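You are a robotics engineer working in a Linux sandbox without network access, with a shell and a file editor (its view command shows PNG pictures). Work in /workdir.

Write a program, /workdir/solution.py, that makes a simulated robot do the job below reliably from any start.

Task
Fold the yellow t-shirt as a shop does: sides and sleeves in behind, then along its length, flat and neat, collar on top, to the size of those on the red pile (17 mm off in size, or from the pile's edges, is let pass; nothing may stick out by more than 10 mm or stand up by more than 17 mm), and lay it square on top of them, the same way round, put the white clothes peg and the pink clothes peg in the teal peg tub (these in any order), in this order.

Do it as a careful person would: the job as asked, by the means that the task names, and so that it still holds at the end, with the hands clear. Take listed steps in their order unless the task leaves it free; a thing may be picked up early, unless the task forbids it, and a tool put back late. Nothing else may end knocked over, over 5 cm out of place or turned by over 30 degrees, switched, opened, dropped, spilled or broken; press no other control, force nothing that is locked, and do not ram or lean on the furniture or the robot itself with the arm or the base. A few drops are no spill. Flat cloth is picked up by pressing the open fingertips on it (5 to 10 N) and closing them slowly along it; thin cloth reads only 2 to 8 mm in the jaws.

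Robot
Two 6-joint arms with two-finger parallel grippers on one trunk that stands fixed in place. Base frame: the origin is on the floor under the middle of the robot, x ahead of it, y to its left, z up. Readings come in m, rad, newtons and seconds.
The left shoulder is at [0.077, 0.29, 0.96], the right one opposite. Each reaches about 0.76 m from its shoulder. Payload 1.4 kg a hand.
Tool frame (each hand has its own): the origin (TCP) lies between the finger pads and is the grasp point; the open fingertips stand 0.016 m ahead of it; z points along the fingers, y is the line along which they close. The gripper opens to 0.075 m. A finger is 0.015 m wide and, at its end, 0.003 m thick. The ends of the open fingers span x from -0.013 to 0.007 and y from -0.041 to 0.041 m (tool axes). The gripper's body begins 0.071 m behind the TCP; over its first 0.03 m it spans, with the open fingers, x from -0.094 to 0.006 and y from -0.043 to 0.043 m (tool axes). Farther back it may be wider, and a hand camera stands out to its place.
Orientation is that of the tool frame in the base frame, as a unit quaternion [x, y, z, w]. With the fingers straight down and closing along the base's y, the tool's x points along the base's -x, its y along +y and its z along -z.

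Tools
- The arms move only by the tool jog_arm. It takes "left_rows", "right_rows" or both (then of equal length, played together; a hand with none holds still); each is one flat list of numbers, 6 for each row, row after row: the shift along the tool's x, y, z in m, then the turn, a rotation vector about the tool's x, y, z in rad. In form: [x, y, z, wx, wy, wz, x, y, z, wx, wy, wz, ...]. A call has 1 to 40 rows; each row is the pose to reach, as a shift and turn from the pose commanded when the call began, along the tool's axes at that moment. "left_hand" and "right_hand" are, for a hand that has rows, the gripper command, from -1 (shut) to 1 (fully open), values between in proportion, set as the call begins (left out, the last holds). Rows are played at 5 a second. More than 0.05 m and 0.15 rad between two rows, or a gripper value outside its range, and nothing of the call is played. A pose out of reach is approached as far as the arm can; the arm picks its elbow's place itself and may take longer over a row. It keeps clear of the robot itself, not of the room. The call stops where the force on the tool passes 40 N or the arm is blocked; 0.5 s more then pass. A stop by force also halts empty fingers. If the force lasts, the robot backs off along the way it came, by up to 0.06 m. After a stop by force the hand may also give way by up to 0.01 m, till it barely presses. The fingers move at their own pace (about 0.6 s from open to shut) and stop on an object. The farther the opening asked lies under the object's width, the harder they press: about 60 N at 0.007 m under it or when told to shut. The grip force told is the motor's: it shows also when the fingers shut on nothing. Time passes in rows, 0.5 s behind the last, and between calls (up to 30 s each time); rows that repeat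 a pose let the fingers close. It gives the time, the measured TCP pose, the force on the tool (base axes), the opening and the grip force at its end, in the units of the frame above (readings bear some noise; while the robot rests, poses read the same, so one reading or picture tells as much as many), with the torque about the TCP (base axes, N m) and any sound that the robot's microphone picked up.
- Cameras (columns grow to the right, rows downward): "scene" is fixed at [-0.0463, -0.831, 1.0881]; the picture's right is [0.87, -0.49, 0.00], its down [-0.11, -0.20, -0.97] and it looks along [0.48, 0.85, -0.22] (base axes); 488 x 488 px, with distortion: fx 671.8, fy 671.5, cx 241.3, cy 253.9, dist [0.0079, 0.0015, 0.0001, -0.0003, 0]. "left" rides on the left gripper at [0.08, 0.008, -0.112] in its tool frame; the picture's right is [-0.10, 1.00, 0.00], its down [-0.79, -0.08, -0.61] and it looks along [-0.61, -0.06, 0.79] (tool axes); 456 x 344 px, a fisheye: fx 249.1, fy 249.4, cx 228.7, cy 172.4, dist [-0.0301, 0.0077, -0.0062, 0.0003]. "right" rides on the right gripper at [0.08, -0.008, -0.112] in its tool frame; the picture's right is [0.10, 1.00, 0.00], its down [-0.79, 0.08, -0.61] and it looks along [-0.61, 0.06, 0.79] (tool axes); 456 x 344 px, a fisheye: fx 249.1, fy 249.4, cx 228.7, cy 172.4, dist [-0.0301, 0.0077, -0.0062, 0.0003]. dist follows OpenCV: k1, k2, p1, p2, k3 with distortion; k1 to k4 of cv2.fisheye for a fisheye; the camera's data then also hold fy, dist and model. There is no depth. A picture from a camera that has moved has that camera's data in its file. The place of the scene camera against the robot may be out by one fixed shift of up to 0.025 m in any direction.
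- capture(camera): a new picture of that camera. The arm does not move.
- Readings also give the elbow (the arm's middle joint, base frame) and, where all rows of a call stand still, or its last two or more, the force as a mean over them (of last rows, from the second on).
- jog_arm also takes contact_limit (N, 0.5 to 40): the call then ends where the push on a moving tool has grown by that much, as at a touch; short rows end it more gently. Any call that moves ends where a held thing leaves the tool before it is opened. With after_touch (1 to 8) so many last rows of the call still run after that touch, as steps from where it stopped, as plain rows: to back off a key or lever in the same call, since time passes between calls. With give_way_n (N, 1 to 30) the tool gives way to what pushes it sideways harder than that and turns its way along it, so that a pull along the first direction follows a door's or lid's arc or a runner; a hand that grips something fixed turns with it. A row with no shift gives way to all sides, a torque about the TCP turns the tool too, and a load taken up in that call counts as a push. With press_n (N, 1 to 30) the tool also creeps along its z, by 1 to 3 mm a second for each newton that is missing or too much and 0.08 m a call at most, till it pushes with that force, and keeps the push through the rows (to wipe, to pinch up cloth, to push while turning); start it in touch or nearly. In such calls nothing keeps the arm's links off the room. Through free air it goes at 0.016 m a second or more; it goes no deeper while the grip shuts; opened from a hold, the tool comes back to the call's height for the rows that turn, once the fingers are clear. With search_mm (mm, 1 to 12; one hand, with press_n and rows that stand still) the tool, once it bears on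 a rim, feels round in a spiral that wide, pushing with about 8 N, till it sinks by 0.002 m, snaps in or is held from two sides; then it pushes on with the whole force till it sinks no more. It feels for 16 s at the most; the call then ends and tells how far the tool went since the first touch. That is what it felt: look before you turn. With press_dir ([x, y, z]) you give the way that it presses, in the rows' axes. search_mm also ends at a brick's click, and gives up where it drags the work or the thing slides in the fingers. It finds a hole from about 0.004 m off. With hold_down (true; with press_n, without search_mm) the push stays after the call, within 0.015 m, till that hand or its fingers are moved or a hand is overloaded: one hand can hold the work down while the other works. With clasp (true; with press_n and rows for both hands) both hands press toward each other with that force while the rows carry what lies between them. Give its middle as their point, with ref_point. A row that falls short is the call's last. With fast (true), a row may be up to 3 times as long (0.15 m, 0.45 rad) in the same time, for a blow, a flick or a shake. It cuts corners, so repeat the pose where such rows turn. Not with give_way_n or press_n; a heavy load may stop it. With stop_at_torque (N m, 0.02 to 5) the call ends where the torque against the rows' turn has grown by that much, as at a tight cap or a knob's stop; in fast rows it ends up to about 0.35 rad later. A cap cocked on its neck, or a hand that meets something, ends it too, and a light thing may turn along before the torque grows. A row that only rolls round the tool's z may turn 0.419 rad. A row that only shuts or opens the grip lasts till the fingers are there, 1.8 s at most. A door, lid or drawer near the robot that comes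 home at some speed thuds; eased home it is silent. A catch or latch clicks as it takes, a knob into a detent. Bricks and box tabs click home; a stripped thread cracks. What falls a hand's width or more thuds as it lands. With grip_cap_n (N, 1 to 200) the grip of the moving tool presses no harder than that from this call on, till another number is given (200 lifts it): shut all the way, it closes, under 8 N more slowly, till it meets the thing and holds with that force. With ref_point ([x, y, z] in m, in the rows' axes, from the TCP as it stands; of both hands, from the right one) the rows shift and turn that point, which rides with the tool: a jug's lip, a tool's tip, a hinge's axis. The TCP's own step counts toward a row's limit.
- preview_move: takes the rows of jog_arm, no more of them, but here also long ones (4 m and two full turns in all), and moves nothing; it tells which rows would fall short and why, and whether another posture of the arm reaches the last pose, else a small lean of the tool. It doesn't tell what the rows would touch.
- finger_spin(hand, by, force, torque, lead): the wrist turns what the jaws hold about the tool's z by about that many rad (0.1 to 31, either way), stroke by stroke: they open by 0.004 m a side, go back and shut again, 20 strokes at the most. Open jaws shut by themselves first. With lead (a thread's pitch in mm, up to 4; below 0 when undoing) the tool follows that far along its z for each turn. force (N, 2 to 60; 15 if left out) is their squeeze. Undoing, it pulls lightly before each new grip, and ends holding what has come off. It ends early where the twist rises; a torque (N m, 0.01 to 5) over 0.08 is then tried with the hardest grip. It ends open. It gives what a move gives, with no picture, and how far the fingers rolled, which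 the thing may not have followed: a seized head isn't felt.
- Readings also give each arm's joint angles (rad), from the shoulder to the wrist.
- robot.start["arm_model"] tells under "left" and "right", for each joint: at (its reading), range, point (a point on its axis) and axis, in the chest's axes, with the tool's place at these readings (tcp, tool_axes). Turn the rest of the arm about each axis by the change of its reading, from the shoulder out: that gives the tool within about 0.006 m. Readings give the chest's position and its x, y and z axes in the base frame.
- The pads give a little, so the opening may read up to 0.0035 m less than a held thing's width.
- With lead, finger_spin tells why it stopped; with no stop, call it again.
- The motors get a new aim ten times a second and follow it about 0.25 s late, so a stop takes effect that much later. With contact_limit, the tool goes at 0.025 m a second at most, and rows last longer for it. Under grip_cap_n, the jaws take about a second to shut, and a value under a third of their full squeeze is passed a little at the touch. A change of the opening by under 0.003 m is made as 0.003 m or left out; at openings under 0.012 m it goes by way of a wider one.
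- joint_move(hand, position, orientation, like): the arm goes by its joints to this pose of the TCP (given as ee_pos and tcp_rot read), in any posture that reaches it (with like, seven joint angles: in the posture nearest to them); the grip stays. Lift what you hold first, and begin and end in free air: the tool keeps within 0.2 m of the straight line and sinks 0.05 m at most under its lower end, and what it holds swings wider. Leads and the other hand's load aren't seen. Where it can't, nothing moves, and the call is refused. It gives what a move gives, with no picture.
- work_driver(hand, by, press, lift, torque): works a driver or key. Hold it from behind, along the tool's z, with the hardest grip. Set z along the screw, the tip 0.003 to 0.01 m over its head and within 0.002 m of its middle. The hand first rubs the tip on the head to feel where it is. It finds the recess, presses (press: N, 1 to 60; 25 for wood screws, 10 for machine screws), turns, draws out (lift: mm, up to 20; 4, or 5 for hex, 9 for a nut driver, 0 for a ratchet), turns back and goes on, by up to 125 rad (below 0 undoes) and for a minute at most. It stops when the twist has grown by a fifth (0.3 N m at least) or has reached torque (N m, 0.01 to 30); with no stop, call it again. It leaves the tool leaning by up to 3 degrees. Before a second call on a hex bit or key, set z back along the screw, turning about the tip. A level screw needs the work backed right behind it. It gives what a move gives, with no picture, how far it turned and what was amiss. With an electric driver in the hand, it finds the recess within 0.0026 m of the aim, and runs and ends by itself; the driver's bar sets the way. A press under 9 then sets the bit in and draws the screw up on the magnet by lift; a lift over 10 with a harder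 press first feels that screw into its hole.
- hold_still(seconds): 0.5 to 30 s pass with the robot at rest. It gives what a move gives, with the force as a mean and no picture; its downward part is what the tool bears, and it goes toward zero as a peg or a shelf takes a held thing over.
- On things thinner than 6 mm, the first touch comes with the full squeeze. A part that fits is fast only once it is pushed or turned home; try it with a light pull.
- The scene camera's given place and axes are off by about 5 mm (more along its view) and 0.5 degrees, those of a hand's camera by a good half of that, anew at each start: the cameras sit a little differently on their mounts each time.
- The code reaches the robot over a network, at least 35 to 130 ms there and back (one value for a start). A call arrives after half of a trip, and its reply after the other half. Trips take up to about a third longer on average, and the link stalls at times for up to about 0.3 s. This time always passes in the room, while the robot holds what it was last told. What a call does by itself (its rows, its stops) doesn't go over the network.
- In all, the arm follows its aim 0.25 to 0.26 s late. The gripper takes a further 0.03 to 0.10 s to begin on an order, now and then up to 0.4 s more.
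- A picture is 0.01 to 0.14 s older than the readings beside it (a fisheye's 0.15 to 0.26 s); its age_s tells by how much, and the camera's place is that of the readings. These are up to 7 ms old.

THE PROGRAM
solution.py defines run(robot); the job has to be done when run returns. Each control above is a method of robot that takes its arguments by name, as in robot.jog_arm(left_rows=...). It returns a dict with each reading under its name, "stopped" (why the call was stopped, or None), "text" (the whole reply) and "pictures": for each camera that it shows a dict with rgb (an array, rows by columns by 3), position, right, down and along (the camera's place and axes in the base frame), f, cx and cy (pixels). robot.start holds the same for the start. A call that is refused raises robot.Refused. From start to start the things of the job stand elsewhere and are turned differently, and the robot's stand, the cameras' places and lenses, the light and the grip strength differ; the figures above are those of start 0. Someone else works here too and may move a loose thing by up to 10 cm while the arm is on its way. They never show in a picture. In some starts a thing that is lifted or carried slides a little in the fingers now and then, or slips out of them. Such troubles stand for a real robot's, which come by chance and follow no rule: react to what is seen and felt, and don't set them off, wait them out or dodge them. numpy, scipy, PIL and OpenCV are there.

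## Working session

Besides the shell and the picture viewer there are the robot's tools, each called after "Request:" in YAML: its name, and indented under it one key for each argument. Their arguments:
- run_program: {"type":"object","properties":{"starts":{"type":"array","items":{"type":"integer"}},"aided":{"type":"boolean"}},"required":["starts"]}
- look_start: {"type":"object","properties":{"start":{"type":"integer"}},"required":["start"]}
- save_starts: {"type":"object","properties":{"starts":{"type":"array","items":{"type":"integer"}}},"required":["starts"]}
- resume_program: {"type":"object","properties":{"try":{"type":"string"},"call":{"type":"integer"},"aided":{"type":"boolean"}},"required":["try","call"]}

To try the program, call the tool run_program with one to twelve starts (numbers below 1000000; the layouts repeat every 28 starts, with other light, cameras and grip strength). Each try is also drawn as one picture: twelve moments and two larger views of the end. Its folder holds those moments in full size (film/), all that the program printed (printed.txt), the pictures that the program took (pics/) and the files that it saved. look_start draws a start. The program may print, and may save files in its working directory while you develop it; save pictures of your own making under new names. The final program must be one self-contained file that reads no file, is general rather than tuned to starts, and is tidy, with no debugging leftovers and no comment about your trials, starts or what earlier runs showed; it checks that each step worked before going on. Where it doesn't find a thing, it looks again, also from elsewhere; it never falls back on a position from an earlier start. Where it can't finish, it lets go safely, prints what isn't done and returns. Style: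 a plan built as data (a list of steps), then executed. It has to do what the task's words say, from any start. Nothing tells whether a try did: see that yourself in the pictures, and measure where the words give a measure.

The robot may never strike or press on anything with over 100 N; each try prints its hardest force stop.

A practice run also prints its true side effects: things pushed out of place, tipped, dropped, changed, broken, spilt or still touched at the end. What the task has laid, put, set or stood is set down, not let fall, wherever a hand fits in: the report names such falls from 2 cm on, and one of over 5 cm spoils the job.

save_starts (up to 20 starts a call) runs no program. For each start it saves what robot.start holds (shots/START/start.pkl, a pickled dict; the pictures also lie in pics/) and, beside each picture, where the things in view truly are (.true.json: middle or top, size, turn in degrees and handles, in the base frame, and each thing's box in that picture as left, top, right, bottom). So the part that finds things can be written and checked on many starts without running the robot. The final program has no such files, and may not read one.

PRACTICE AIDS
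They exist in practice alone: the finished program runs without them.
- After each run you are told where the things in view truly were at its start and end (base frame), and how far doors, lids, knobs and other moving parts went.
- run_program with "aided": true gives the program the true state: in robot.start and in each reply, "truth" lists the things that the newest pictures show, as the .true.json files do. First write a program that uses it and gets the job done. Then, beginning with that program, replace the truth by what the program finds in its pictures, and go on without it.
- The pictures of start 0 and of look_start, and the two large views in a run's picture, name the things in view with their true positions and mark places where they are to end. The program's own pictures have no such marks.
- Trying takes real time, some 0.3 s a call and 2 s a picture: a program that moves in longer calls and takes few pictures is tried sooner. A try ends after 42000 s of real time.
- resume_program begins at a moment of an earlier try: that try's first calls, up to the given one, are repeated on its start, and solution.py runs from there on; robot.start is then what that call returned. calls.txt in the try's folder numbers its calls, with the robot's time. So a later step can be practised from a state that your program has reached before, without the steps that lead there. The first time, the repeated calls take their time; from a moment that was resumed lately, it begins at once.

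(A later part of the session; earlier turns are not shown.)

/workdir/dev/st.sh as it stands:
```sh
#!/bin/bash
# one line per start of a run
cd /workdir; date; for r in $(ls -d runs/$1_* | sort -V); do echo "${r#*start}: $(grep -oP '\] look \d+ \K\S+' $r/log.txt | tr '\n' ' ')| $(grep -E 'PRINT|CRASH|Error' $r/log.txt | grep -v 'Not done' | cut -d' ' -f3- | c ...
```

```bash
cd /workdir && cat src/f_shapes.py src/y_plan.py
```

```text
# ---------------------------------------------------------------- outlines and patterns

class Line:
    """Evenly spaced points along a line, with the normals to its right."""

    def __init__(self, corners, step=0.004):
        corners = np.asarray(corners, float)
        along = np.r_[0, np.cumsum(norm(np.diff(corners, axis=0)))]
        marks = np.linspace(0, along[-1], max(int(along[-1] / step), 1) + 1)
        knots = np.array([np.interp(marks, along, column) for column in corners.T]).T
        self.points, self.normals = (knots[1:] + knots[:-1]) / 2, unit(np.diff(knots, axis=0))[:, ::-1] * [1, -1]

    def __add__(self, other):
        joined = copy.copy(self)
        joined.points, joined.normals = np.r_[self.points, other.points], np.r_[self.normals, other.normals]
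        return joined

    def part(self, chosen, frame):
        """The chosen points, as they lie in this frame."""
        line = copy.copy(self)
        line.points, line.normals = frame.local(self.points[chosen]), self.normals[chosen] @ frame.axes.T
        return line

    def widened(self, by):
        return self.points + by * self.normals


class Frame:
    """Where a pattern lies on the table, or many such places at once."""

    def __init__(self, origin, turn):
        self.origin, self.turn = np.asarray(origin, float), turn
        self.across, self.up = self.axes = np.array([heading(turn).T, heading(turn + np.pi / 2).T])

    def __call__(self, *local):
        local = np.squeeze(local)
        return self.origin + local[..., :1] * self.across + local[..., 1:] * self.up

    def __getitem__(self, index):
        return Frame(self.origin[index], self.turn[index])

    def local(self, places):
        return (places - self.origin) @ self.axes.T


class Outline(Line):
    """The rim of the largest patch of a mask."""

    def __init__(self, mask, grid):
        contours = cv2.findContours(mask.astype(np.uint8), cv2.RETR_EXTERNAL, cv2.CHAIN_APPROX_NONE)[0]
        contour = max(contours, key=cv2.contourArea)
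        self.grid, self.area = grid, cv2.contourArea(contour) * grid.cell**2
        self.mask = cv2.drawContours(np.zeros(mask.shape, np.uint8), [contour], 0, 1, -1)
        rim = ndimage.gaussian_filter1d(grid.places(contour[:, 0]), 0.002 / grid.cell, axis=0, mode="wrap")
        super().__init__(np.r_[rim, rim[:1]], 0.002)
        self.normals = unit(ndimage.gaussian_filter1d(self.normals, 1.5, axis=0, mode="wrap"))
        self.points += self.normals * grid.cell / 2
        self.centre = centroid(self.points)
        self.tree = cKDTree(np.c_[self.points, 0.008 * self.normals])

    def misses(self, pattern, frame):
        """For each point of the placed pattern, how far off the rim is in place and direction, and its index."""
        return self.tree.query(np.c_[frame(pattern.points), 0.008 * pattern.normals @ frame.axes])

    def agreement(self, pattern, frame, tolerance=0.005):
        return np.exp(-0.5 * (self.misses(pattern, frame)[0] / tolerance)**2).mean()

    def refine(self, pattern, frame, reach=0.015, tolerance=0.004):
        for scale in np.geomspace(reach, tolerance, 8):
            misses, nearest = self.misses(pattern, frame)
            points, normals = frame(pattern.points), pattern.normals @ frame.axes
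            pivot = points.mean(0)
            rows = np.c_[normals, (left_of((points - pivot).T).T * normals).sum(1)]
            weighted = rows.T / (1 + (misses / scale)**2)**2
            step = np.linalg.solve(weighted @ rows + np.diag([0.3, 0.3, 0.003]),
                                   weighted @ ((self.points[nearest] - points) * normals).sum(1))
            frame = Frame(pivot + step[:2] + rot_z(step[2])[:2, :2] @ (frame.origin - pivot), frame.turn + step[2])
        return frame

    def find(self, pattern, count=8):
        """The frames in which the pattern fits best, best first."""
        points, normals, peaks = self.points[::2], self.normals[::2], []
        pivot = pattern.points.mean(0)
        for turn in np.arange(0, 2 * np.pi, 0.1):
            frame = Frame((0, 0), turn)
            i, j = np.nonzero(normals @ (pattern.normals @ frame.axes).T > 0.95)
            votes, xs, ys = np.histogram2d(*(points[i] - frame(pattern.points - pivot)[j] - self.centre).T,
                                           np.arange(-0.4, 0.4, 0.008))
            votes = cv2.GaussianBlur(votes, (0, 0), 1)
            x, y = np.unravel_index(votes.argmax(), votes.shape)
            peaks.append((votes.max(), Frame(self.centre + [xs[x] + 0.004, ys[y] + 0.004] - frame(pivot), turn)))
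        frames = [self.refine(pattern, frame) for _, frame in sorted(peaks, key=lambda peak: -peak[0])[:count]]
        return sorted(frames, key=lambda frame: -self.agreement(pattern, frame))


def mirrored(corners):
    return [(-x, y) for x, y in corners[::-1]]


def both_sides(corners):
    return {1: Line(corners), -1: Line(mirrored(corners))}


# The flat shirt: x runs across it and y up from the middle of its hem.
HALF_BODY, ARMPIT, NECK_PEAK = 0.159, 0.258, (0.051, 0.437)
SHOULDER_END, CUFF = (0.137, 0.394), [(0.195, 0.240), (0.240, 0.311)]
HALF_COLLAR = [(0.075, 0.421), (0.060, 0.427), NECK_PEAK, (0.036, 0.429), (0.02, 0.425), (0.0, 0.423)]
COLLAR = Line(HALF_COLLAR + mirrored(HALF_COLLAR))
SLOPES = both_sides([SHOULDER_END, HALF_COLLAR[0]])
SLEEVES = both_sides([(HALF_BODY, ARMPIT), *CUFF, (0.21, 0.343), (0.173, 0.373), SHOULDER_END])
SIDES = both_sides([(HALF_BODY, 0.0), (HALF_BODY, ARMPIT - 0.02)])
HEMS = both_sides([(0.0, 0.0), (HALF_BODY, 0.0)])
YOKE = COLLAR + SLOPES[1] + SLOPES[-1]
BODY = YOKE + SIDES[1] + SIDES[-1] + HEMS[1] + HEMS[-1]


class Packet:
    """The rectangle that a folded shirt fills, from its outline and roughly its turn."""

    def __init__(self, outline, turn):
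        for _ in range(4):
            askew = wrap(angle_of(outline.normals.T) - turn, np.pi / 2)
            straight = (abs(askew) < 0.25) & (Frame(outline.centre, turn).local(outline.points)[:, 1] < 0.07)
            turn += askew[straight].sum() / (straight.sum() + 1)
        frame = Frame(outline.centre, turn)
        x, y = frame.local(outline.points).T
        left, right = (np.median(x[(abs(y) < 0.06) & (side * x > 0)]) for side in (-1, 1))
        fold, top = np.median(y[(abs(x) < 0.05) & (y < 0)]), (y[x < 0].max() + y[x > 0].max()) / 2
        self.frame = Frame(frame((left + right) / 2, (fold + top) / 2), turn)
        self.size, self.outline = np.array([right - left, top - fold]), outline
        self.bounds, self.bulge = np.ptp([x, y], axis=1), max(left - x.min(), x.max() - right, fold - y.min())


# ---------------------------------------------------------------- the plan

MOST_FRESH_STARTS, MOST_MISSES = 30, 2


class Step:
    """One step of the plan. If it fails, the plan goes on from the step named `otherwise`, or ends."""

    def __init__(self, name, action, *arguments, otherwise=None):
        self.name, self.action, self.arguments, self.otherwise = name, action, arguments, otherwise


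def make_plan(rig):
    scene = Scene(rig)
    hands, eyes = Hands(rig, scene), Eyes(rig, scene)
    pegs = Pegs(rig, scene, hands)
    spreader = Spreader(rig, scene, hands, eyes, pegs)
    folder = Folder(rig, scene, hands, eyes, spreader)
    stacker, inspector = Stacker(rig, scene, hands, eyes, folder), Inspector(rig, scene, folder)
    find, spread = "find the things", "spread the shirt"
    return [Step(find, scene.explore, otherwise=find),
            Step("move the pegs out of the way", pegs.clear_away, *PEGS, otherwise=spread),
            Step(spread, spreader.spread, otherwise=spread),
            Step("fold in the first side", folder.fold_first_side, otherwise=spread),
            Step("fold in the second side", folder.fold_second_side, otherwise=spread),
            Step("fold in the second sleeve", folder.fold_second_sleeve, otherwise=spread),
            Step("fold it along its length", folder.fold_length, otherwise=spread),
            Step("lay it on the pile", stacker.stack, otherwise=spread),
            Step("see that it lies neat on the pile", inspector.inspect, otherwise=spread),
            *(Step(f"put the {peg} in the tub", pegs.put_in_tub, peg) for peg in PEGS)]


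def execute(plan, rig):
    """Does the steps in their order; gives those that are not done."""
    names, index, fresh_starts, misses = [step.name for step in plan], 0, 0, 0
    while index < len(plan):
        step = plan[index]
        try:
            step.action(*step.arguments)
            index, misses = index + 1, 0
        except (Trouble, ValueError, TypeError, IndexError) as trouble:
            print(f"{step.name}: {trouble}")
            if isinstance(trouble, Miss) and misses < MOST_MISSES:
                misses += 1
            elif step.otherwise and fresh_starts < MOST_FRESH_STARTS and rig.time < PATIENCE:
                index, fresh_starts, misses = names.index(step.otherwise), fresh_starts + 1, 0
            else:
                break
    return names[index:]


def run(robot):
    rig = Rig(robot)
    left_undone = execute(make_plan(rig), rig)
    for arm in rig.arms:
        rig.rest(arm)
    print("Not done: " + ", ".join(left_undone) if left_undone else "Done.")
```

```bash
cd /workdir && cat src/e_planner.py
```

```text
# ---------------------------------------------------------------- planning the arms' postures

BALLS = np.array([0.02, 0.03, 0.03, 0.05, 0.038, 0.027, 0.016, 0.048, 0.046, 0.06, 0.048, 0.045, 0.05, 0.04, 0.04, 0.04])
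TRANSIT_ROWS, HOVER_HEIGHTS, HOVER_ASIDE = 7, (0.085, 0.05, 0.025, 0.01), (0.06, 0.025, 0.0, 0.0)
TOUCH_ROW = TRANSIT_ROWS + len(HOVER_HEIGHTS)
OPEN_ROW, HOLD_ROW = TOUCH_ROW + 1, TOUCH_ROW + 2


def bodies(base, q):
    """For many postures at once: the fingertips, the tool's y and z axes, and the centres of the arm's BALLS."""
    swing, lift, bend, tilt, yaw, roll = np.moveaxis(q[..., None], -2, 0)
    out = np.concatenate([np.cos(swing), np.sin(swing), 0 * swing], -1)
    side = out[..., [1, 0, 2]] * [-1, 1, 0]

    def ray(angle):
        return np.sin(angle) * out + np.cos(angle) * UP

    elbow = base + SHOULDER * out + UPPER_ARM * ray(lift)
    knuckle = elbow + FOREARM * ray(lift + bend + FOREARM_BEND)
    back, ahead, under = -ray(lift + bend), ray(lift + bend + tilt), ray(lift + bend + tilt + np.pi / 2)
    wrist = knuckle + WRIST * ahead
    across, z = np.cos(yaw) * side + np.sin(yaw) * ahead, np.cos(yaw) * ahead - np.sin(yaw) * side
    x, y = np.cos(roll) * under + np.sin(roll) * across, np.cos(roll) * across - np.sin(roll) * under
    tip = wrist + TIP[0] * x + TIP[2] * z
    roots = tip - 0.03 * x - 0.07 * z
    return tip, y, z, np.stack([
        tip - 0.008 * x - 0.035 * z, roots + 0.033 * y, roots - 0.033 * y, wrist + 0.082 * z, wrist + 0.04 * z,
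        tip + 0.08 * x - 0.13 * z, tip + 0.035 * x - 0.13 * z, wrist, wrist - 0.045 * under, knuckle,
        knuckle + 0.08 * back, knuckle + 0.16 * back, knuckle + 0.24 * back,
        *(base + share * (elbow - base) for share in (0.25, 0.5, 0.75))], -2)


class Block:
    """An upright box that the arms keep clear of."""

    def __init__(self, centre, turn, half, top):
        self.centre, self.turn, self.half, self.top = np.asarray(centre, float), turn, np.asarray(half, float), top

    def beyond(self, places):
        return abs((np.asarray(places)[..., :2] - self.centre) @ rot_z(self.turn)[:2, :2]) - self.half

    def gap(self, places):
        """Signed distance of places (x, y) or points (x, y, z)."""
        over = self.beyond(places)
        if np.shape(places)[-1] == 3:
            over = np.concatenate([over, places[..., 2:] - self.top], -1)
        return norm(np.maximum(over, 0)) + np.minimum(over.max(-1), 0)


TRUNK = [Block((0.0, 0.0), 0.0, (0.158, 0.445), 0.897), Block((0.0, 0.0), 0.0, (0.03, 0.03), 2.0)]


class Grasp:
    """How the open fingers take hold, and the `least` that they then hold.

    They touch down with `force`, `slide` on over the table, and shut while the hand moves on by `scoop`. To let go they
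    open by `release`. The hand gives other things a `berth`.
    """

    def __init__(self, opening, force, least, release, scoop=0.0, slide=0.0, berth=0.012):
        self.opening, self.force, self.least, self.release = opening, force, least, release
        self.scoop, self.slide, self.berth = scoop, slide, berth


class Way:
    """Where a hand's fingertips are to be row by row, the direction in which they close, and their lean that way.

    `twist`, `tilt` and `slack` say by how much the closing, the pointing and the place may comfortably be off.
    """

    def __init__(self, places, closing, twist, lean=0.0, tilt=0.8, slack=0.001):
        self.places = np.array(places, float)
        self.closing, self.twist, self.lean, self.tilt, self.slack = (np.broadcast_to(v, len(self.places)).astype(float)
                                                                      for v in (closing, twist, lean, tilt, slack))
        self.pointing = np.c_[(heading(self.closing) * np.sin(self.lean)).T, -np.cos(self.lean)]

    @classmethod
    def like(cls, places, tool, slack):
        """A way on which the hand keeps this orientation."""
        way = cls(places, angle_of(np.cross(UP, tool[:, 0]) if abs(tool[2, 1]) > 0.7 else tool[:, 1]), 0.2, 0.0, 0.3, slack)
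        way.pointing[:] = tool[:, 2]
        return way

    def with_approach(self, grasp, side):
        """The way with an approach before it that comes down from the arm's own `side`."""
        first, inward = np.r_[np.zeros(HOLD_ROW, int), :len(self.places)], heading(self.closing[0])
        way = Way(*(v[first] for v in (self.places, self.closing, self.twist, self.lean, self.tilt, self.slack)))
        way.places[:HOLD_ROW] -= grasp.scoop * np.r_[inward * np.cos(self.lean[0]), np.sin(self.lean[0])]
        way.places[:OPEN_ROW, :2] -= grasp.slide * inward
        way.places[:TOUCH_ROW, 2] += np.r_[[0.15] * TRANSIT_ROWS, HOVER_HEIGHTS]
        way.places[TRANSIT_ROWS:TOUCH_ROW, 1] += side * np.array(HOVER_ASIDE)
        way.slack[TRANSIT_ROWS:TOUCH_ROW] += 0.2 * np.array(HOVER_ASIDE)
        way.twist[:TRANSIT_ROWS] = way.tilt[:TRANSIT_ROWS] = way.slack[:TRANSIT_ROWS] = 9.0
        return way


class Course:
    """Joint tracks along the hands' ways that keep within the joints' ranges and clear of everything.

    With a `grasp`, they begin with the approach that it needs.
    """

    def __init__(self, ways, blocks, grasp=None):
        self.arms, self.blocks, self.grasp = list(ways), blocks, grasp
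        self.ways = [way.with_approach(grasp, arm.sign * (len(ways) - 1)) if grasp else way for arm, way in ways.items()]
        self.length, self.row = len(self.ways[0].places), HOLD_ROW if grasp else 0
        rows = np.arange(self.length)[:, None]
        self.transit = (rows < TRANSIT_ROWS) & bool(grasp)
        self.berth = np.r_[0.012, 0.012, [grasp.berth if grasp else 0.012] * 7] + 0.02 * self.transit
        self.level = (rows == TOUCH_ROW) & bool(grasp and not grasp.slide)
        self.pressing = self.level & bool(grasp and grasp.force)
        self.start = np.concatenate([arm.aim + arm.joint_error(arm.aim) for arm in self.arms])
        self.idle = [bodies(arm.partner.base, arm.partner.aim)[3] for arm in self.arms]
        guesses = itertools.product(*(self.guesses(arm, way) for arm, way in zip(self.arms, self.ways)))
        rough = min((self.improve(np.hstack(guess), 7) for guess in guesses), key=lambda result: result[0])
        self.cost, q = self.improve(rough[1], 25)
        jumps = np.diff(q[self.row:], axis=0, prepend=q[[self.row]] if grasp else self.start[None])
        self.fault = max(abs(self.strains(q)[0]).max(), abs(jumps).max() / 0.12)
        self.sound = self.fault < 5
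        self.tracks = {arm: np.array([row - arm.joint_error(row) for row in q[:, 6 * i:6 * i + 6]])
                       for i, arm in enumerate(self.arms)}

    def part(self, rows):
        return {arm: np.array([np.interp(rows, np.arange(self.length), joint) for joint in track.T]).T
                for arm, track in self.tracks.items()}

    def guesses(self, arm, way):
        bearings = np.unwrap([arm.bearing(p) for p in way.places])
        rolls = np.unwrap(bearings + np.pi / 2 - way.closing, period=np.pi) * (way.twist.min() < 3)
        wanted = (rolls.max() + rolls.min()) / 2 if self.grasp else rolls[0] - arm.aim[5]
        rolls -= np.pi * np.round(wanted / np.pi)
        other = rolls - np.pi * np.sign(rolls.mean() + 1e-9)
        leans = np.clip((arm.distance(way.places) - 0.42) * 3, 0, 1.3) + 3 * np.maximum(way.places[:, 2] - 0.95, 0)
        options = [rolls] + [other] * bool(self.grasp and abs(other).max() < 2.4)
        if way.lean.min() > 1.2:
            sides = (-1, 1) if self.grasp else np.sign(arm.aimed_pose()[1][2:, 1])
            bearings, leans, options = way.closing, way.lean, np.outer(sides, np.full(self.length, np.pi / 2))
        if not self.grasp:
            yield np.tile(arm.aim, (self.length, 1))
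        for option in options:
            q = np.array([inverse(arm.base, p, tool_frame(bearing, min(lean, 1.7), roll))
                          for p, bearing, lean, roll in zip(way.places, bearings, leans, np.clip(option, -1.9, 1.9))])
            if self.grasp:
                q[:TRANSIT_ROWS] = np.linspace(arm.aim, q[0], TRANSIT_ROWS + 1)[1:]
            yield np.clip(q, JOINT_LOW + 0.1, JOINT_HIGH)

    def strains(self, q):
        """What must hold and what is only wished for, each scaled so that 1 is slight."""
        musts, wishes, balls = [], [], []
        for i, (arm, way) in enumerate(zip(self.arms, self.ways)):
            joints = q[..., 6 * i:6 * i + 6]
            read = joints - arm.error[:6]
            tip, y, z, centres = bodies(arm.base + arm.error[22:25], joints)
            balls.append(np.stack([centres, bodies(arm.base, read)[3]]))
            hand = balls[-1][..., 1:10, :]
            gaps = [block.gap(hand[0]) - self.berth for block in self.blocks] + [block.gap(hand[1]) - 0.032 for block in TRUNK]
            gaps = np.min(gaps + [hand[0][..., 2] - TABLE - 0.002, norm(hand[1] - arm.base) - 0.082], 0) - BALLS[1:10]
            musts += [(tip - way.places) / way.slack[:, None], np.minimum(gaps, 0) / 0.002,
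                      np.maximum(TABLE + 0.1 - tip[..., 2:], 0) * self.transit / 0.005,
                      (read - np.clip(read, JOINT_LOW, JOINT_HIGH)) / 0.005, y[..., 2:] * self.level / 0.015,
                      np.maximum(z[..., 2:] + 0.69, 0) * self.pressing / 0.01,
                      np.maximum(0.85 - read[..., 2:3], 0) * self.pressing / 0.06]
            astray = y[..., 0] * np.sin(way.closing) - y[..., 1] * np.cos(way.closing)
            wishes += [np.stack([astray, 0.7 * (y * way.pointing).sum(-1)], -1) / way.twist[:, None],
                       (z - way.pointing) / way.tilt[:, None], np.maximum(1.2 - read[..., 2:3], 0) / 0.35]
        one, other = (balls + self.idle)[:2]
        gaps = (norm(one[..., None, :] - other[..., None, :, :]) - BALLS - BALLS[:, None]).min((0, -1))
        musts.append(np.maximum(0.028 + 0.05 * self.transit - gaps, 0) / 0.002)
        wishes.append(np.maximum(0.06 - gaps, 0) / 0.03)
        return np.concatenate(musts, -1), np.concatenate(wishes, -1)

    def improve(self, q, rounds):
        """Damped Gauss-Newton on the strains and on the tracks' roughness."""
        count, width = q.shape
        stiffness, damping = 0.2**-2, 30.0

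        def cost_of(track):
            steps = np.diff(track, axis=0, prepend=self.start[None])
            return sum((part**2).sum() for part in self.strains(track)) + stiffness * (steps**2).sum()

        cost = cost_of(q)
        for _ in range(rounds):
            strain = np.concatenate(self.strains(q + 1e-5 * np.eye(width + 1, width, -1)[:, None]), -1)
            change = ((strain[1:] - strain[0]) * 1e5).transpose(1, 0, 2)
            steps = np.diff(q, axis=0, prepend=self.start[None], append=q[-1:])
            slope = (change @ strain[0][..., None])[..., 0] - stiffness * np.diff(steps, axis=0)
            squares, bands = change @ change.transpose(0, 2, 1), np.zeros((width + 1, count, width))
            for k in range(width):
                bands[k, :, :width - k] = np.diagonal(squares, k, 1, 2)
            bands[width] = -stiffness
            diagonal = bands[0] + stiffness * np.r_[[2] * (count - 1), 1][:, None]
            for _ in range(6):
                bands[0] = diagonal + damping
                trial = q - solveh_banded(bands.reshape(width + 1, -1), slope.ravel(), lower=True).reshape(q.shape)
                gain = cost - cost_of(trial)
                damping *= 0.4 if gain > 0 else 8
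                if gain > 0:
                    q, cost = trial, cost - gain
                    break
            if gain < 0.02:
                break
        return cost, q
```

```bash
cd /workdir && cat dev/spyshirt.py dev/long.py dev/x20.py dev/build.sh; cat dev/first.py dev/after.py
```

```text
STORE = []; WALL = 2000; LAST = [None]
def keys(sc):
    T = SPY.truth
    if 'yellow t-shirt' not in T: return None
    if 'folded red t-shirt' not in T: return None
    if 'shift' not in vars(SPY):
        SPY.turn = np.mean([a.error[0] for a in sc.rig.arms]); SPY.shift = sc.pile.origin - rot_z(SPY.turn)[:2, :2] @ np.array(T['folded red t-shirt']['centre'][:2])
    t = T['yellow t-shirt']; return np.array(t['own_corners'] + [t['neck'], t['centre']]) @ rot_z(SPY.turn).T + np.r_[SPY.shift, -TABLE]
_tv = top_view
def top_view(views, grid, height):
    r = _tv(views, grid, height); top_view.last = (views, grid, height, r[0]); return r
NOTE = ['']
def _look(eyes, sight, *a):
    if LAST[0] is top_view.last[0][0].rgb: return
    LAST[0] = top_view.last[0][0].rgb
    if time.time() - SPY.t0 > WALL and NOTE[0] in ('end', 'ends', 'middle', 'side', 'hem'): raise KeyboardInterrupt
    views, g, h, img = top_view.last; K = keys(eyes.scene); img = img.copy(); o = sight.outline
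    STORE.append(dict(views=pack(views), K=K, c=o.centre, h=h, note=NOTE[0], truth=dict(SPY.truth))); pickle.dump(STORE, open('looks.pkl', 'wb')); n = len(STORE)
    text = '%d/%d %s' % (START, n, NOTE[0])
    if K is not None:
        for i, k in enumerate(K[:5]):
            u = tuple(g.pixels(k).astype(int)); cv2.circle(img, u, 2, (255, 0, 0), -1); cv2.putText(img, 'hHsSn'[i], u, 0, .6, (255, 0, 0), 1)
        text += ' h%.0f' % (1000 * (SPY.truth['yellow t-shirt']['top_z'] - TABLE))
    mid = g.pixels((o.points.min(0) + o.points.max(0)) / 2); half = 190 if np.ptp(o.points, axis=0).max() > .33 else 120
    img = cv2.resize(cv2.getRectSubPix(img.clip(0, 255).astype(np.uint8), (2 * half, 2 * half), tuple(mid.tolist())), (380, 380), interpolation=cv2.INTER_CUBIC)
    cv2.putText(img, text, (5, 20), 0, .7, (255, 255, 255), 2); save('look%02d' % n, img); L('look', n, NOTE[0], round(o.area, 3), o.centre, text.split()[-1])
    if NOTE[0] in ('its_length', 'the_pile'):
        for cam in ('scene',) * (round(h, 3) in (.015, .057)): save('side%02d' % n, np.array(SPY.capture(camera=cam)['pictures'][cam]['rgb']))
        y, r = (SPY.truth.get(t) for t in ('yellow t-shirt', 'folded red t-shirt'))
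        if y and r:
            f = Frame(r['centre'][:2], np.radians(r['yaw'])); f = Frame(f.origin, eyes.scene.pile.turn + wrap(f.turn - eyes.scene.pile.turn, np.pi))
            L('  truth', (f.local(np.array(y['corners'] + [y['neck'], y['centre']])[:, :2]) * 1000).round().astype(int).tolist())
watch(Eyes, 'look', _look)
watch(Sight, 'pose', lambda s, f: L('  pose', f.origin, round(f.turn % 6.283, 2), 'up' * bool(s.face_up(f)), [round(s.shows(p, f), 2).item() for p in (COLLAR, FLANKS[1], FLANKS[-1], BODY)]))
_moves = Spreader.moves
def _m(s, *a):
    for m in _moves(s, *a): NOTE[0] = m[0]; L(' try', m[0], *[g.place for g in m[1].values()]); yield m
Spreader.moves = _m
watch(Lay, 'ways', lambda s, r, g, f, *a: L('  lay', f.origin, round(float(f.turn), 2)))
watch(Strip, '__init__', lambda s, r, *a: L('  strip', (s.sides.T * 1000).round().astype(int).tolist(), s.length, 'collar', s.collar, 'hem', s.farthest(-1, -1), 'tip', s.farthest(-1, .1), s.frame.origin, s.frame.turn))
watch(Packet, '__init__', lambda s, r, *a: L('  packet', s.size, s.frame.origin, s.frame.turn))
def MM(v): return (np.array(v) * 1000).round().astype(int).tolist()
_flaws = Inspector.flaws; NEVER = False
def flaws(s, p):
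    P = s.scene.pile; rim = P.local(p.outline.points); F = list(_flaws(s, p)); y = SPY.truth.get('yellow t-shirt')
    L('  RESULT', MM(p.size), MM(p.bounds), MM(P.local(p.frame.origin)), round(wrap(p.frame.turn - P.turn), 3), 'rclf', MM(np.r_[rim.max(0), -rim.min(0)] - np.tile(FOLDED / 2, 2)), 'b', MM(p.bulge), 'h', MM(F[-1][1] * STANDING_UP + FLAT_PACKET), y and MM(y['top_z'] - TABLE - .042), 'share %.2f' % max(f[1] for f in F))
    return F + [('DEV', 9)] * (NEVER and time.time() - SPY.t0 < WALL - 1200)
Inspector.flaws = flaws
watch(Eyes, 'sight', lambda s, r, *a: setattr(Eyes, 'last', r))
watch(Stacker, 'watch', lambda s, f, a, *o: (Eyes.last and _look(s.eyes, Eyes.last)) or L(f is not o[-1],'  seen', MM(s.scene.pile.local(f.origin)), round(wrap(f.turn - s.scene.pile.turn), 3), 'hold', MM(f.local(a.aimed_pose()[0][:2])), 'hand', MM(s.scene.pile.local(a.aimed_pose()[0][:2])), round(wrap(angle_of(a.pose()[1][:, 2]) - s.scene.pile.turn - ALONG), 3)))
def _haul(h, r, *a):
    P = h.scene.pile; L('  haul', h.arm.side[0], round(h.entry - ALONG, 2), 'cost %.1f' % h.cost, 'from', MM(P.local(h.places[0])), round(wrap(h.turns[0] - P.turn), 2), 'tw', (h.pointings - h.turns - h.entry)[[0, 12]].round(2), 'expect', MM(P.local(h.expected.origin)), round(wrap(h.expected.turn - P.turn), 3), 'end', MM(P.local(h.places[-1])), round(wrap(h.turns[-1] - P.turn), 3))
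    w = r[h.arm]; STORE[-1]['haul'] = dict(places=P.local(w.places[:, :2]), point=w.closing - P.turn, turn=h.turns[0] - P.turn, entry=h.entry, pile=(P.origin, P.turn))
watch(Haul, 'ways', _haul)
_so = Hands.shake_off
def shake_off(s, a): L('  !! CLING', mm([a])); _so(s, a); L('  free')
Hands.shake_off = shake_off
_run, _plan = run, make_plan
def print(*a): L('PRINT', *a)
def make_plan(rig):
    plan = _plan(rig)
    for st in plan:
        def act(*a, st=st, f=st.action):
            L('STEP', st.name); NOTE[0] = '_'.join(st.name.split()[-2:]); f(*a)
            if f.__name__ in ('explore', 'clear_away'): keep_scene(getattr(f.__self__, 'scene', f.__self__))
        st.action = act
    return plan
def run(robot):
    global SPY
    SPY = Spy(robot)
    try: _run(SPY)
    except KeyboardInterrupt: L('PRINT wall')
    except Exception: L('CRASH', traceback.format_exc()[-900:]); builtins.print('CRASH')
WALL = 3600; NEVER = True
# resume: shake off test (only when resumed)
_full = run
def run(robot):
    global SPY
    if 'arm_model' in robot.start and not robot.start.get('time_s', 1): return _full(robot)
    SPY = Spy(robot); rig = Rig(SPY); sc = Scene(rig); load_scene(sc, START); hands = Hands(rig, sc); n = [0]
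    for a in rig.arms: rig.get_in_step(a, a.read.copy())
    def shot(*a): n[0] += 1; save('s%02d' % n[0], np.array(SPY.capture(camera='scene')['pictures']['scene']['rgb'])); L('shot', mm(rig.arms))
    watch(Rig, 'snap', shot); rig.snap(rig.right); rig.grip({rig.right: .075}); rig.snap(rig.right)
    try: hands.shake_off(rig.right)
    except Exception: L(traceback.format_exc()[-500:])
#!/bin/bash
# usage: build.sh extra files ; smoke-tests up to the first robot call
cd /workdir; cat src/[a-y]_*.py dev/hooks.py "$@" > solution.py; mkdir -p /tmp/sm_start0; cd /tmp/sm_start0
python3 - <<'P'
import runpy,pickle
class R:
    start=pickle.load(open('/workdir/shots/0/start.pkl','rb')); Refused=KeyError
    def __getattr__(s,n): print('smoke ok',n); raise SystemExit
runpy.run_path('/workdir/solution.py')['run'](R())
print(open('log.txt').read()[-900:])
P
# first.py size cols regex RUNS: the looks before and after each first fold whose outcome matches
import sys,glob,re,cv2,numpy as np
sz,cols=int(sys.argv[1]),int(sys.argv[2]); ims=[]
for r in sorted(sum((glob.glob('/workdir/runs/%s_*'%x) for x in sys.argv[4:]),[])):
    parts=open(r+'/log.txt').read().split('STEP fold in the first side')
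    for i,p in enumerate(parts[1:]):
        pre=''.join(parts[:i+1]); p=p.split('STEP')[0]; o=re.search(r'PRINT (.*)',p); o=o[1] if o else 'ok'
        if not re.search(sys.argv[3],o): continue
        n=int(re.findall(r'\] look (\d+) ',pre)[-1]); w=re.findall(r'pinch True (\[.*?\])',pre)[-3:]+re.findall(r'pinch True (\[.*?\])',p)
        for j,k in enumerate((n-2,n-1,n,n+1)):
            im=cv2.resize(cv2.imread(r+'/look%02d.png'%k),(sz,sz),interpolation=cv2.INTER_AREA) if j<3 or ' look ' in p else np.zeros((sz,sz,3),np.uint8)
            if j<len(w): cv2.putText(im,w[j],(3,sz-5),0,.45,(255,255,255),1)
            ims.append(im)
while len(ims)%cols: ims.append(0*ims[0])
cv2.imwrite('/workdir/pics/tmp.png',np.vstack([np.hstack(ims[i:i+cols]) for i in range(0,len(ims),cols)]))
# after.py size cols note max RUNS: looks with this note, marked with what was done next
import sys,glob,re,cv2,numpy as np
sz,cols=int(sys.argv[1]),int(sys.argv[2]); ims=[]
for r in sorted(sum((glob.glob('/workdir/runs/%s*'%x) for x in sys.argv[5:]),[])):
    N=re.findall(r'\] look (\d+) (\S+)',open(r+'/log.txt').read())
    for (n,a),(_,b) in zip(N,N[1:]+[(0,'')]):
        if re.fullmatch(sys.argv[3],a):
            im=cv2.resize(cv2.imread(r+'/look%02d.png'%int(n)),(sz,sz),interpolation=cv2.INTER_AREA); cv2.putText(im,'>'+b,(3,sz-5),0,.5,(255,255,255),1); ims.append(im)
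print(len(ims)); ims=ims[:int(sys.argv[4])]
while len(ims)%cols: ims.append(0*ims[0])
cv2.imwrite('/workdir/pics/tmp.png',np.vstack([np.hstack(ims[i:i+cols]) for i in range(0,len(ims),cols)]))
```

```bash
cd /workdir && python3 dev/first.py 200 8 'twisted|neatly' 052 && bash dev/st.sh 052 | cut -c1-260 | head -30
```

```text
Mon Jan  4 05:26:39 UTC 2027
196: the_shirt end ends hem side side side side end ends hem side first_side side first_side end ends hem side first_side second_sleeve second_sleeve its_length the_shirt | fold in the first side: the shirt lies twisted;fold in the first side: the first side i
197: the_shirt end ends hem side side first_side second_sleeve second_sleeve its_length end end ends end ends hem side side end end end ends end | fold it along its length: the folded shirt is not of the pile's size;fold in the first side: the shirt lies twist
198: the_shirt end ends hem end end end end ends side first_side second_sleeve second_sleeve its_length the_pile the_pile the_pile the_pile middle end ends end ends end ends | see that it lies neat on the pile: the folded shirt is not of the pile's size;wall; 
199: the_shirt end ends hem side side first_side second_sleeve second_sleeve its_length the_pile the_pile the_pile the_pile middle end ends end ends side side first_side end ends end ends | see that it lies neat on the pile: the folded shirt has a part that st
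200: the_shirt end ends hem side side first_side second_sleeve second_sleeve its_length the_pile the_pile the_pile the_pile middle end ends end ends ends end ends hem side first_side first_side second_sleeve second_sleeve its_length the_pile the_pile the_pile 
201: the_shirt end ends hem end end ends end ends hem end ends end ends ends end ends side end ends side first_side end ends end | fold in the first side: the shirt lies twisted;fold in the first side: the shirt lies twisted;wall; stops 3 [3768|929|c548]
202: the_shirt end ends hem end ends end ends side side first_side side first_side second_sleeve second_sleeve its_length the_pile the_pile the_pile the_pile middle end ends ends side first_side second_sleeve second_sleeve its_length the_pile the_pile the_pile
203: the_shirt end ends hem side side first_side second_sleeve second_sleeve its_length the_pile the_pile the_pile the_pile middle end end end end end ends side side first_side | see that it lies neat on the pile: the folded shirt DEV;fold in the first side: t
207: the_shirt end end ends end ends side side first_side second_sleeve second_sleeve its_length the_pile the_pile the_pile the_pile middle end ends end ends side side side end | see that it lies neat on the pile: the folded shirt lies off the pile's edges;fol
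208: the_shirt end ends hem side side first_side second_sleeve second_sleeve its_length the_pile the_pile the_pile the_pile middle end ends side end ends side end end | see that it lies neat on the pile: the folded shirt lies off the pile's edges;wall; stops 1
210: the_shirt end end ends end ends side side first_side end ends end ends end ends side first_side second_sleeve second_sleeve its_length the_pile the_pile the_pile the_pile middle | fold in the first side: the shirt lies twisted;see that it lies neat on the
211: the_shirt end ends side first_side end ends ends ends end end ends end end end end ends ends side side first_side end end ends side | fold in the first side: the shirt lies twisted;fold in the first side: the fingers did not get hold of the shirt;fold in 
```

View /workdir/pics/tmp.png

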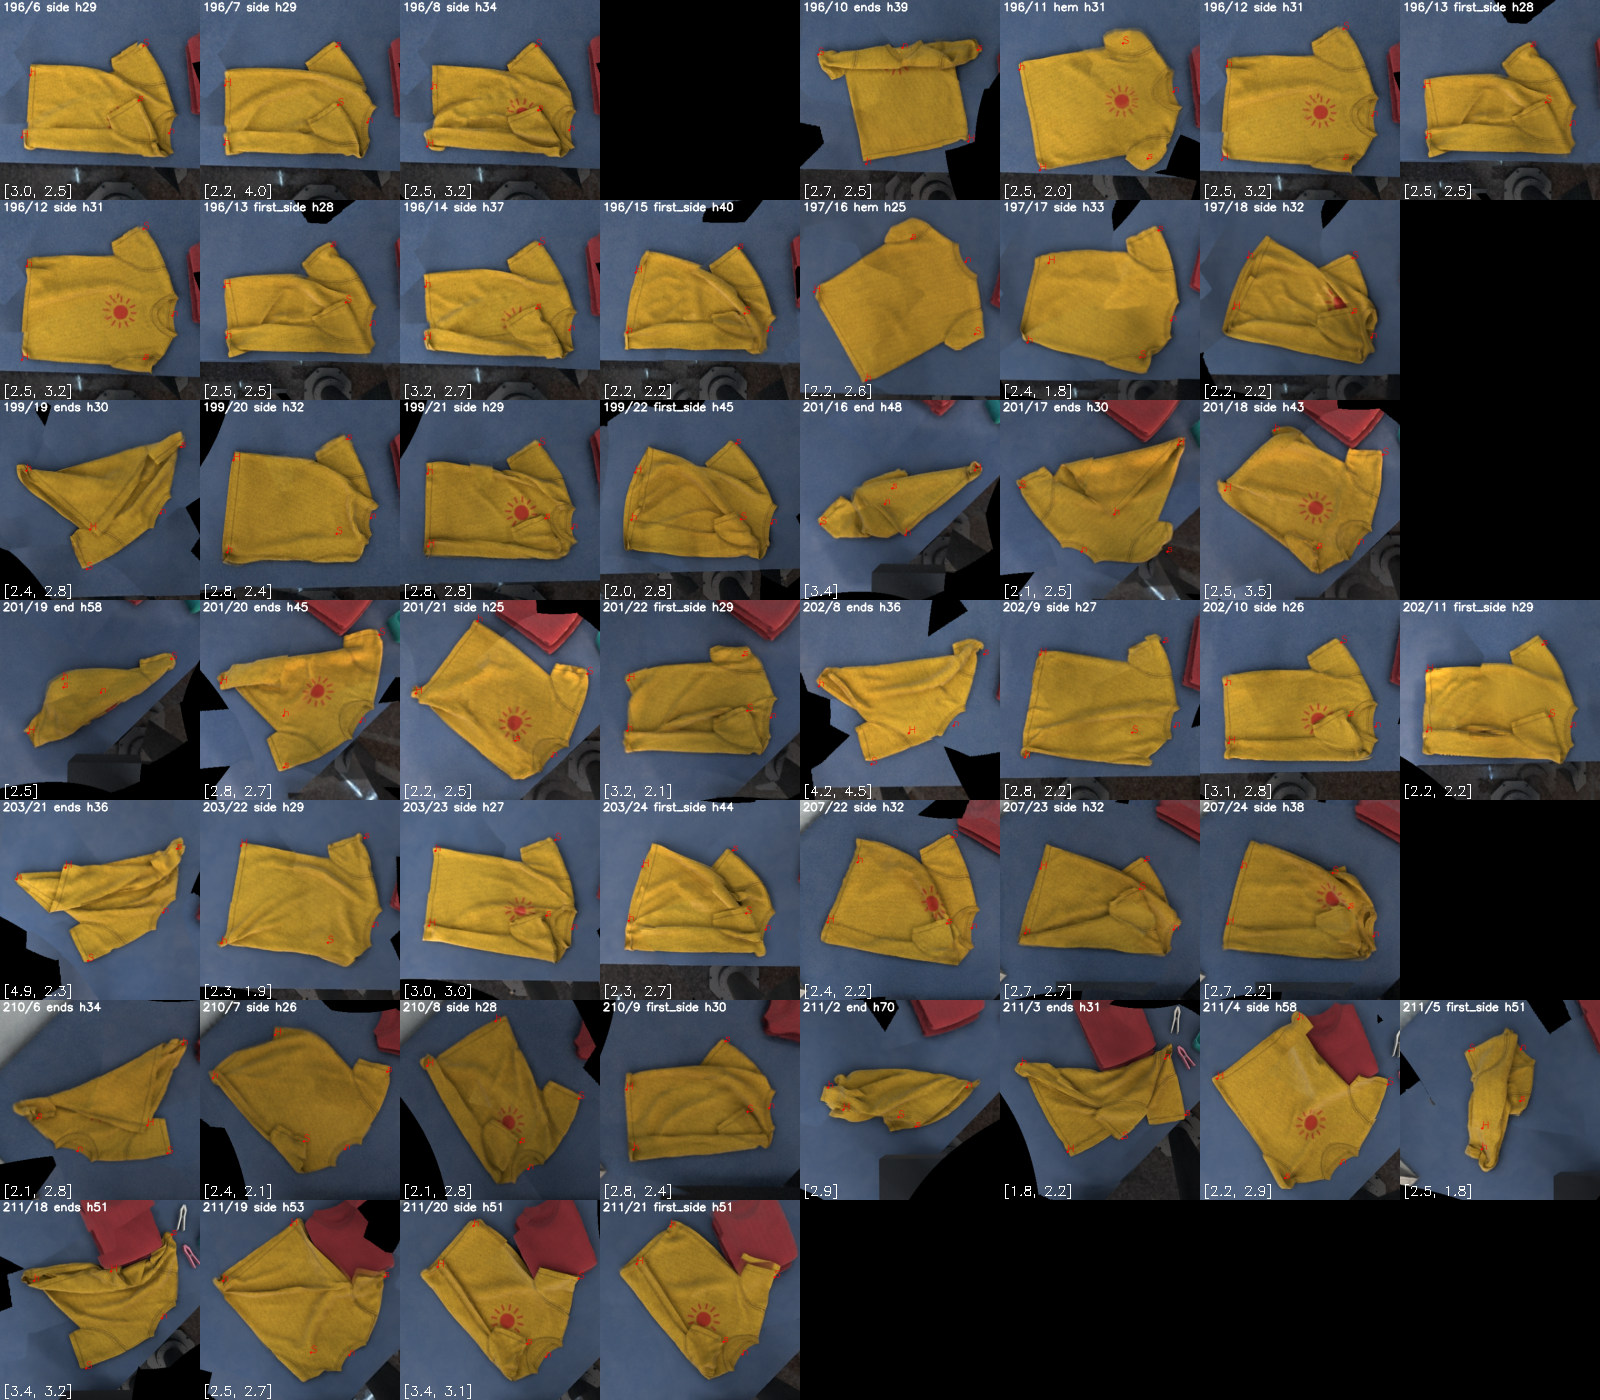

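```bash
cd /workdir && cat src/g_scene.py; cat dev/mock.py; ls scenes 2>/dev/null | head -3; grep -n "def " dev/off.py
```

```text
# ---------------------------------------------------------------- the things on the table

PEGS = ("white peg", "pink peg")
SIZES = {"white peg": (0.07, 0.021, 0.016), "pink peg": (0.07, 0.021, 0.016), "tub": (0.11, 0.075, 0.04)}
FOLDED, PILE_HEIGHT = np.array([0.189, 0.229]), 0.042


def long_axis(outline):
    m = cv2.moments(np.float32(outline) * 1000)
    return np.arctan2(2 * m["mu11"], m["mu20"] - m["mu02"]) / 2


def shared_outline(views, grid, height, colour):
    """The outline, at this height, of what has the colour in every view that sees it."""
    mask, seen = True, False
    for view in views:
        image, quality = rectify(view, grid, height)
        mask, seen = mask & (colour(Colours(image)) | (quality <= 0)), seen | (quality > 0)
    mask = ndimage.binary_opening(mask & seen, iterations=2)
    if mask.sum() * grid.cell**2 < 0.002:
        raise Trouble("a thing is not where it was seen before")
    return Outline(mask, grid)


class Scene:
    """Where the things lie, and where the table is free."""

    def __init__(self, rig):
        self.rig, self.survey = rig, Survey(rig)
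        self.things = {}
        self.pile = self.shirt = None
        self.shirt_views = []

    def explore(self):
        self.survey = Survey(self.rig)
        self.survey.run()
        self.map_table()
        self.find_pile()
        for name in SIZES:
            self.locate(name)

    def map_table(self):
        """Finds the shirt, and beyond it where the table's other things begin."""
        grid = Grid((0.45, 0.25), 0.75, 0.01)
        places = grid.all_places()[self.survey.margin(grid.all_places()) > 0.03]
        counts = np.zeros((len(places), 3))
        for view in self.survey.views:
            colours = Colours(view.image())
            masks = np.dstack([view.clear(), colours.table, colours.shirt]) & view.clear()[..., None]
            at = np.clip(view.pixels(on_plane(places, 0.0)), 0, [455, 343]).astype(int)
            counts += masks[at[:, 1], at[:, 0]]
        seen, bare, yellow = counts.T
        shirt = (yellow > 0.5 * seen) & (yellow > 3)
        if not shirt.any():
            raise Trouble("the yellow shirt is not in sight")
        table = Frame(np.median(places[shirt], axis=0), self.survey.table[0])
        self.shirt = disc(table.origin, 0.17)
        along = table.local(places)[:, 1]
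        taken = np.sort(np.r_[along[(bare < 0.3 * seen) & (along > 0.3) & (places[:, 0] > 0.22)], [0.7] * 9])
        self.things["others"] = Block(table(0.0, taken[8] + 0.49), table.turn, (1.0, 0.5), TABLE + 0.3)
        for arm, columns in self.rig.outlooks.items():
            clear = (self.things["others"].gap(bodies(arm.base, columns[0])[3]) - BALLS).min(1) > 0.02
            self.rig.outlooks[arm] = [column[clear] for column in columns]

    def find_pile(self):
        place = self.survey.places["pile"]
        for arm in self.rig.by_distance(place):
            views = self.rig.look_round(arm, disc(place, 0.17), 3)
            outline = shared_outline(views, Grid(place, 0.2, 0.001), 0.025, lambda colours: colours.things["pile"])
            collar = outline.find(COLLAR)[0]
            if outline.agreement(COLLAR, collar, 0.003) > 0.75:
                self.pile = Frame(Packet(outline, collar.turn).frame.origin, collar.turn)
                self.things["pile"] = Block(self.pile.origin, collar.turn, FOLDED / 2, TABLE + PILE_HEIGHT)
                return
        raise Trouble("the collar of the red pile is not to be seen")

    def sightings(self, name, place):
        for radius in (0.07, 0.3):
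            for arm in self.rig.by_distance(place):
                for view in self.rig.look_round(arm, disc(place, radius), 3):
                    for outline in find_landmark(view, Colours(view.image()), name, 0.6):
                        if self.on_table(centroid(outline)) and self.things["pile"].gap(centroid(outline)) > 0.008:
                            yield outline

    def locate(self, name):
        """Looks for a peg or the tub, first where it last was, till it is seen from close by."""
        for _ in range(4):
            last = self.survey.places[name]
            outline = next(self.sightings(name, last), None)
            if outline is None:
                break
            place = self.survey.places[name] = centroid(outline)
            if norm(place - last) < 0.03:
                size = np.array(SIZES[name])
                self.things[name] = Block(place, long_axis(outline), size[:2] / 2, TABLE + size[2])
                return self.things[name]
        raise Trouble(f"the {name} is not to be seen")

    def on_table(self, places):
        return (self.survey.margin(places) > -0.02) & (self.things["others"].gap(places) > -0.02)

    def level(self, places):
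        """The height of what lies under all of these places, or None at the pile's edge."""
        gaps = self.things["pile"].gap(np.array(places))
        return 0.0 if gaps.min() > 0.012 else PILE_HEIGHT if gaps.max() < -0.012 else None

    def blocks(self, *but):
        return [block for name, block in self.things.items() if name not in but]

    def gap(self, places, *but):
        return np.min([block.gap(places) for block in self.blocks(*but) + TRUNK[:1]], 0)

    def room(self, places, *but):
        """How far these places are from the table's edges, the robot and the things."""
        return np.minimum(self.survey.margin(places), self.gap(places, *but))

    def spots(self, step, turns):
        """Frames all over the table."""
        places = Grid((0.45, 0.1), 0.65, step).all_places().reshape(-1, 2)
        places = places[self.on_table(places)]
        return Frame(np.repeat(places, len(turns), 0), np.tile(turns, len(places)))


# dry run of the planning with ideal cloth: python3 dev/mock.py layouts...
exec(open('/workdir/dev/off.py').read())
import time
exec(open('/workdir/dev/why.py').read())
def play(s,tracks,jaws=None,push=0.,settle=0):
    for a,t in tracks.items(): a.aim=a.read=a.command=np.array(t[-1]); a.in_step=True; a.width=.007
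    return True
Rig.grip=lambda s,j,*a: [setattr(x,'width',0) for x in j]
Rig.play=play; Rig.allows=lambda s,t: True
LOG=[]
_c=Course.__init__
def ci(s,*a):
    _c(s,*a)
    if s.grasp: LOG.append(''.join(a.side[0] for a in s.arms)+('%.0f'%s.fault if s.sound else '!(%s)'%why(s))); Course.last=s
Course.__init__=ci
HALF=[(0,0),(.159,0),(.159,.258),*CUFF,(.21,.343),(.173,.373),SHOULDER_END]+HALF_COLLAR
FULL=np.array(HALF+mirrored(HALF)); RECT=np.array([(-.094,-.115),(.094,-.115),(.094,.095),(.05,.115),(-.05,.115),(-.094,.095)])
def sight_of(P,up=None):
    g=Grid(P.mean(0),.4,.0015); m=cv2.fillPoly(np.zeros((g.size,g.size),np.uint8),[g.pixels(P).round().astype(np.int32)],1)
    s=Sight.__new__(Sight); s.outline=Outline(m,g); s.print=np.zeros((0,2)) if up is None else np.tile(up,(1000,1)); return s
def report(n):
    print(n,' '.join(LOG[:2]+LOG[2:][-1:]),end=' | '); LOG.clear()
def fr(f): return '(%.2f %.2f %.0f)'%(*f.origin,np.degrees(wrap(f.turn)))
def draw(P,col): cv2.polylines(IM,[G.pixels(P).round().astype(np.int32)],True,col)
def to_packet(n):
    global sc,rig,l,r,hands,eyes,sp,fo,IM,G
    sc=scene_of(n); rig=sc.rig; l,r=rig.arms; hands=Hands(rig,sc); eyes=Eyes(rig,sc); sp=Spreader(rig,sc,hands,eyes); fo=Folder(rig,sc,hands,eyes,sp)
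    for p in PEGS: sc.things.pop(p,None)
    G=Grid((.45,.2),.62,.0035); IM=draw_scene(sc,G); cv2.putText(IM,str(n),(5,20),0,.7,(255,255,255),2)
    sp.hang({l:Grip(sc.shirt.mean(0),0,1)},one_hand_lay('left')); report('R'+fr(sp.laid)); f=sp.laid
    sp.hang({r:Grip(f(-.02,0),f.turn,.7),l:Grip(f(-.47,0),f.turn,.7)},diagonal_lay(.47)); report('C'+fr(sp.laid)); f=sp.laid
    sp.hang({r:Grip(f(-.28,.09),f.turn+.8,.8),l:Grip(f(-.28,.38),f.turn-.8,.8)},hem_lay(.29)); report('M'+fr(sp.laid)); m=sp.laid
    sp.hang({r:Grip(m(-.37,.12),m.turn-.3,.4),l:Grip(m(-.02,.14),m.turn-2.3,.8)},side_lay((.125,.388),(.149,.01),.15,BEFORE_FOLDING)); report('N')
    sp.hang({r:Grip(f(-.28,.23),f.turn+.5,.4),l:Grip(f(0,.47),f.turn,.8)},side_lay((.125,.388),(.149,.01),.15,BEFORE_FOLDING)); report('D'+fr(sp.laid)); f=sp.laid
    f0=f; draw(f0(FULL),(0,255,255))
    shapes=iter([lambda:f0(FULL)]+[lambda:sp.laid(FULL.clip(-1,[.093,1]))]*4+[lambda:sp.laid(FULL.clip([-.09,-1],[.093,1]))]*2)
    eyes.look=lambda *a: sight_of(next(shapes)())
    def measure(e,h): fo.sight=sight_of(e(RECT)); fo.packet=Packet(fo.sight.outline,e.turn); draw(e(RECT),(255,255,255))
    fo.measure=measure
    fo.fold_first_side(); draw(sp.laid(FULL.clip(-1,[.093,1])),(255,255,0)); report('F'+fr(sp.laid)); fo.fold_second_side(); fo.fold_second_sleeve(); report('G'); fo.fold_length(); report('H'+fr(fo.packet.frame))
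    pickle.dump((fo.packet.frame.origin,fo.packet.frame.turn),open('/workdir/dev/scene/p%d.pk'%n,'wb'))
if __name__=='__main__':
  IMS=[]
  for n in map(int,sys.argv[1:]):
    t=time.time(); print('\n',n,end=': ')
    try: to_packet(n)
    except Trouble as e: report('TROUBLE '+str(e))
    print('%.0fs'%(time.time()-t),end=''); IMS.append(IM)
  save('tmp',tile(IMS,4))
4:def save(name, img): cv2.imwrite('/workdir/pics/'+name + '.png', np.clip(img[..., ::-1], 0, 255).astype(np.uint8))
7:def views_of(look):
12:def looks(run): return pickle.load(open(glob.glob('/workdir/runs/'+run.rstrip('/')+'/looks.pkl')[0],'rb'))
13:def survey_of(n):
17:def tile(ims,cols):
23:def scene_of(n):
29:def draw_scene(sc,g):
34:def sight_at(look,h=None):
```

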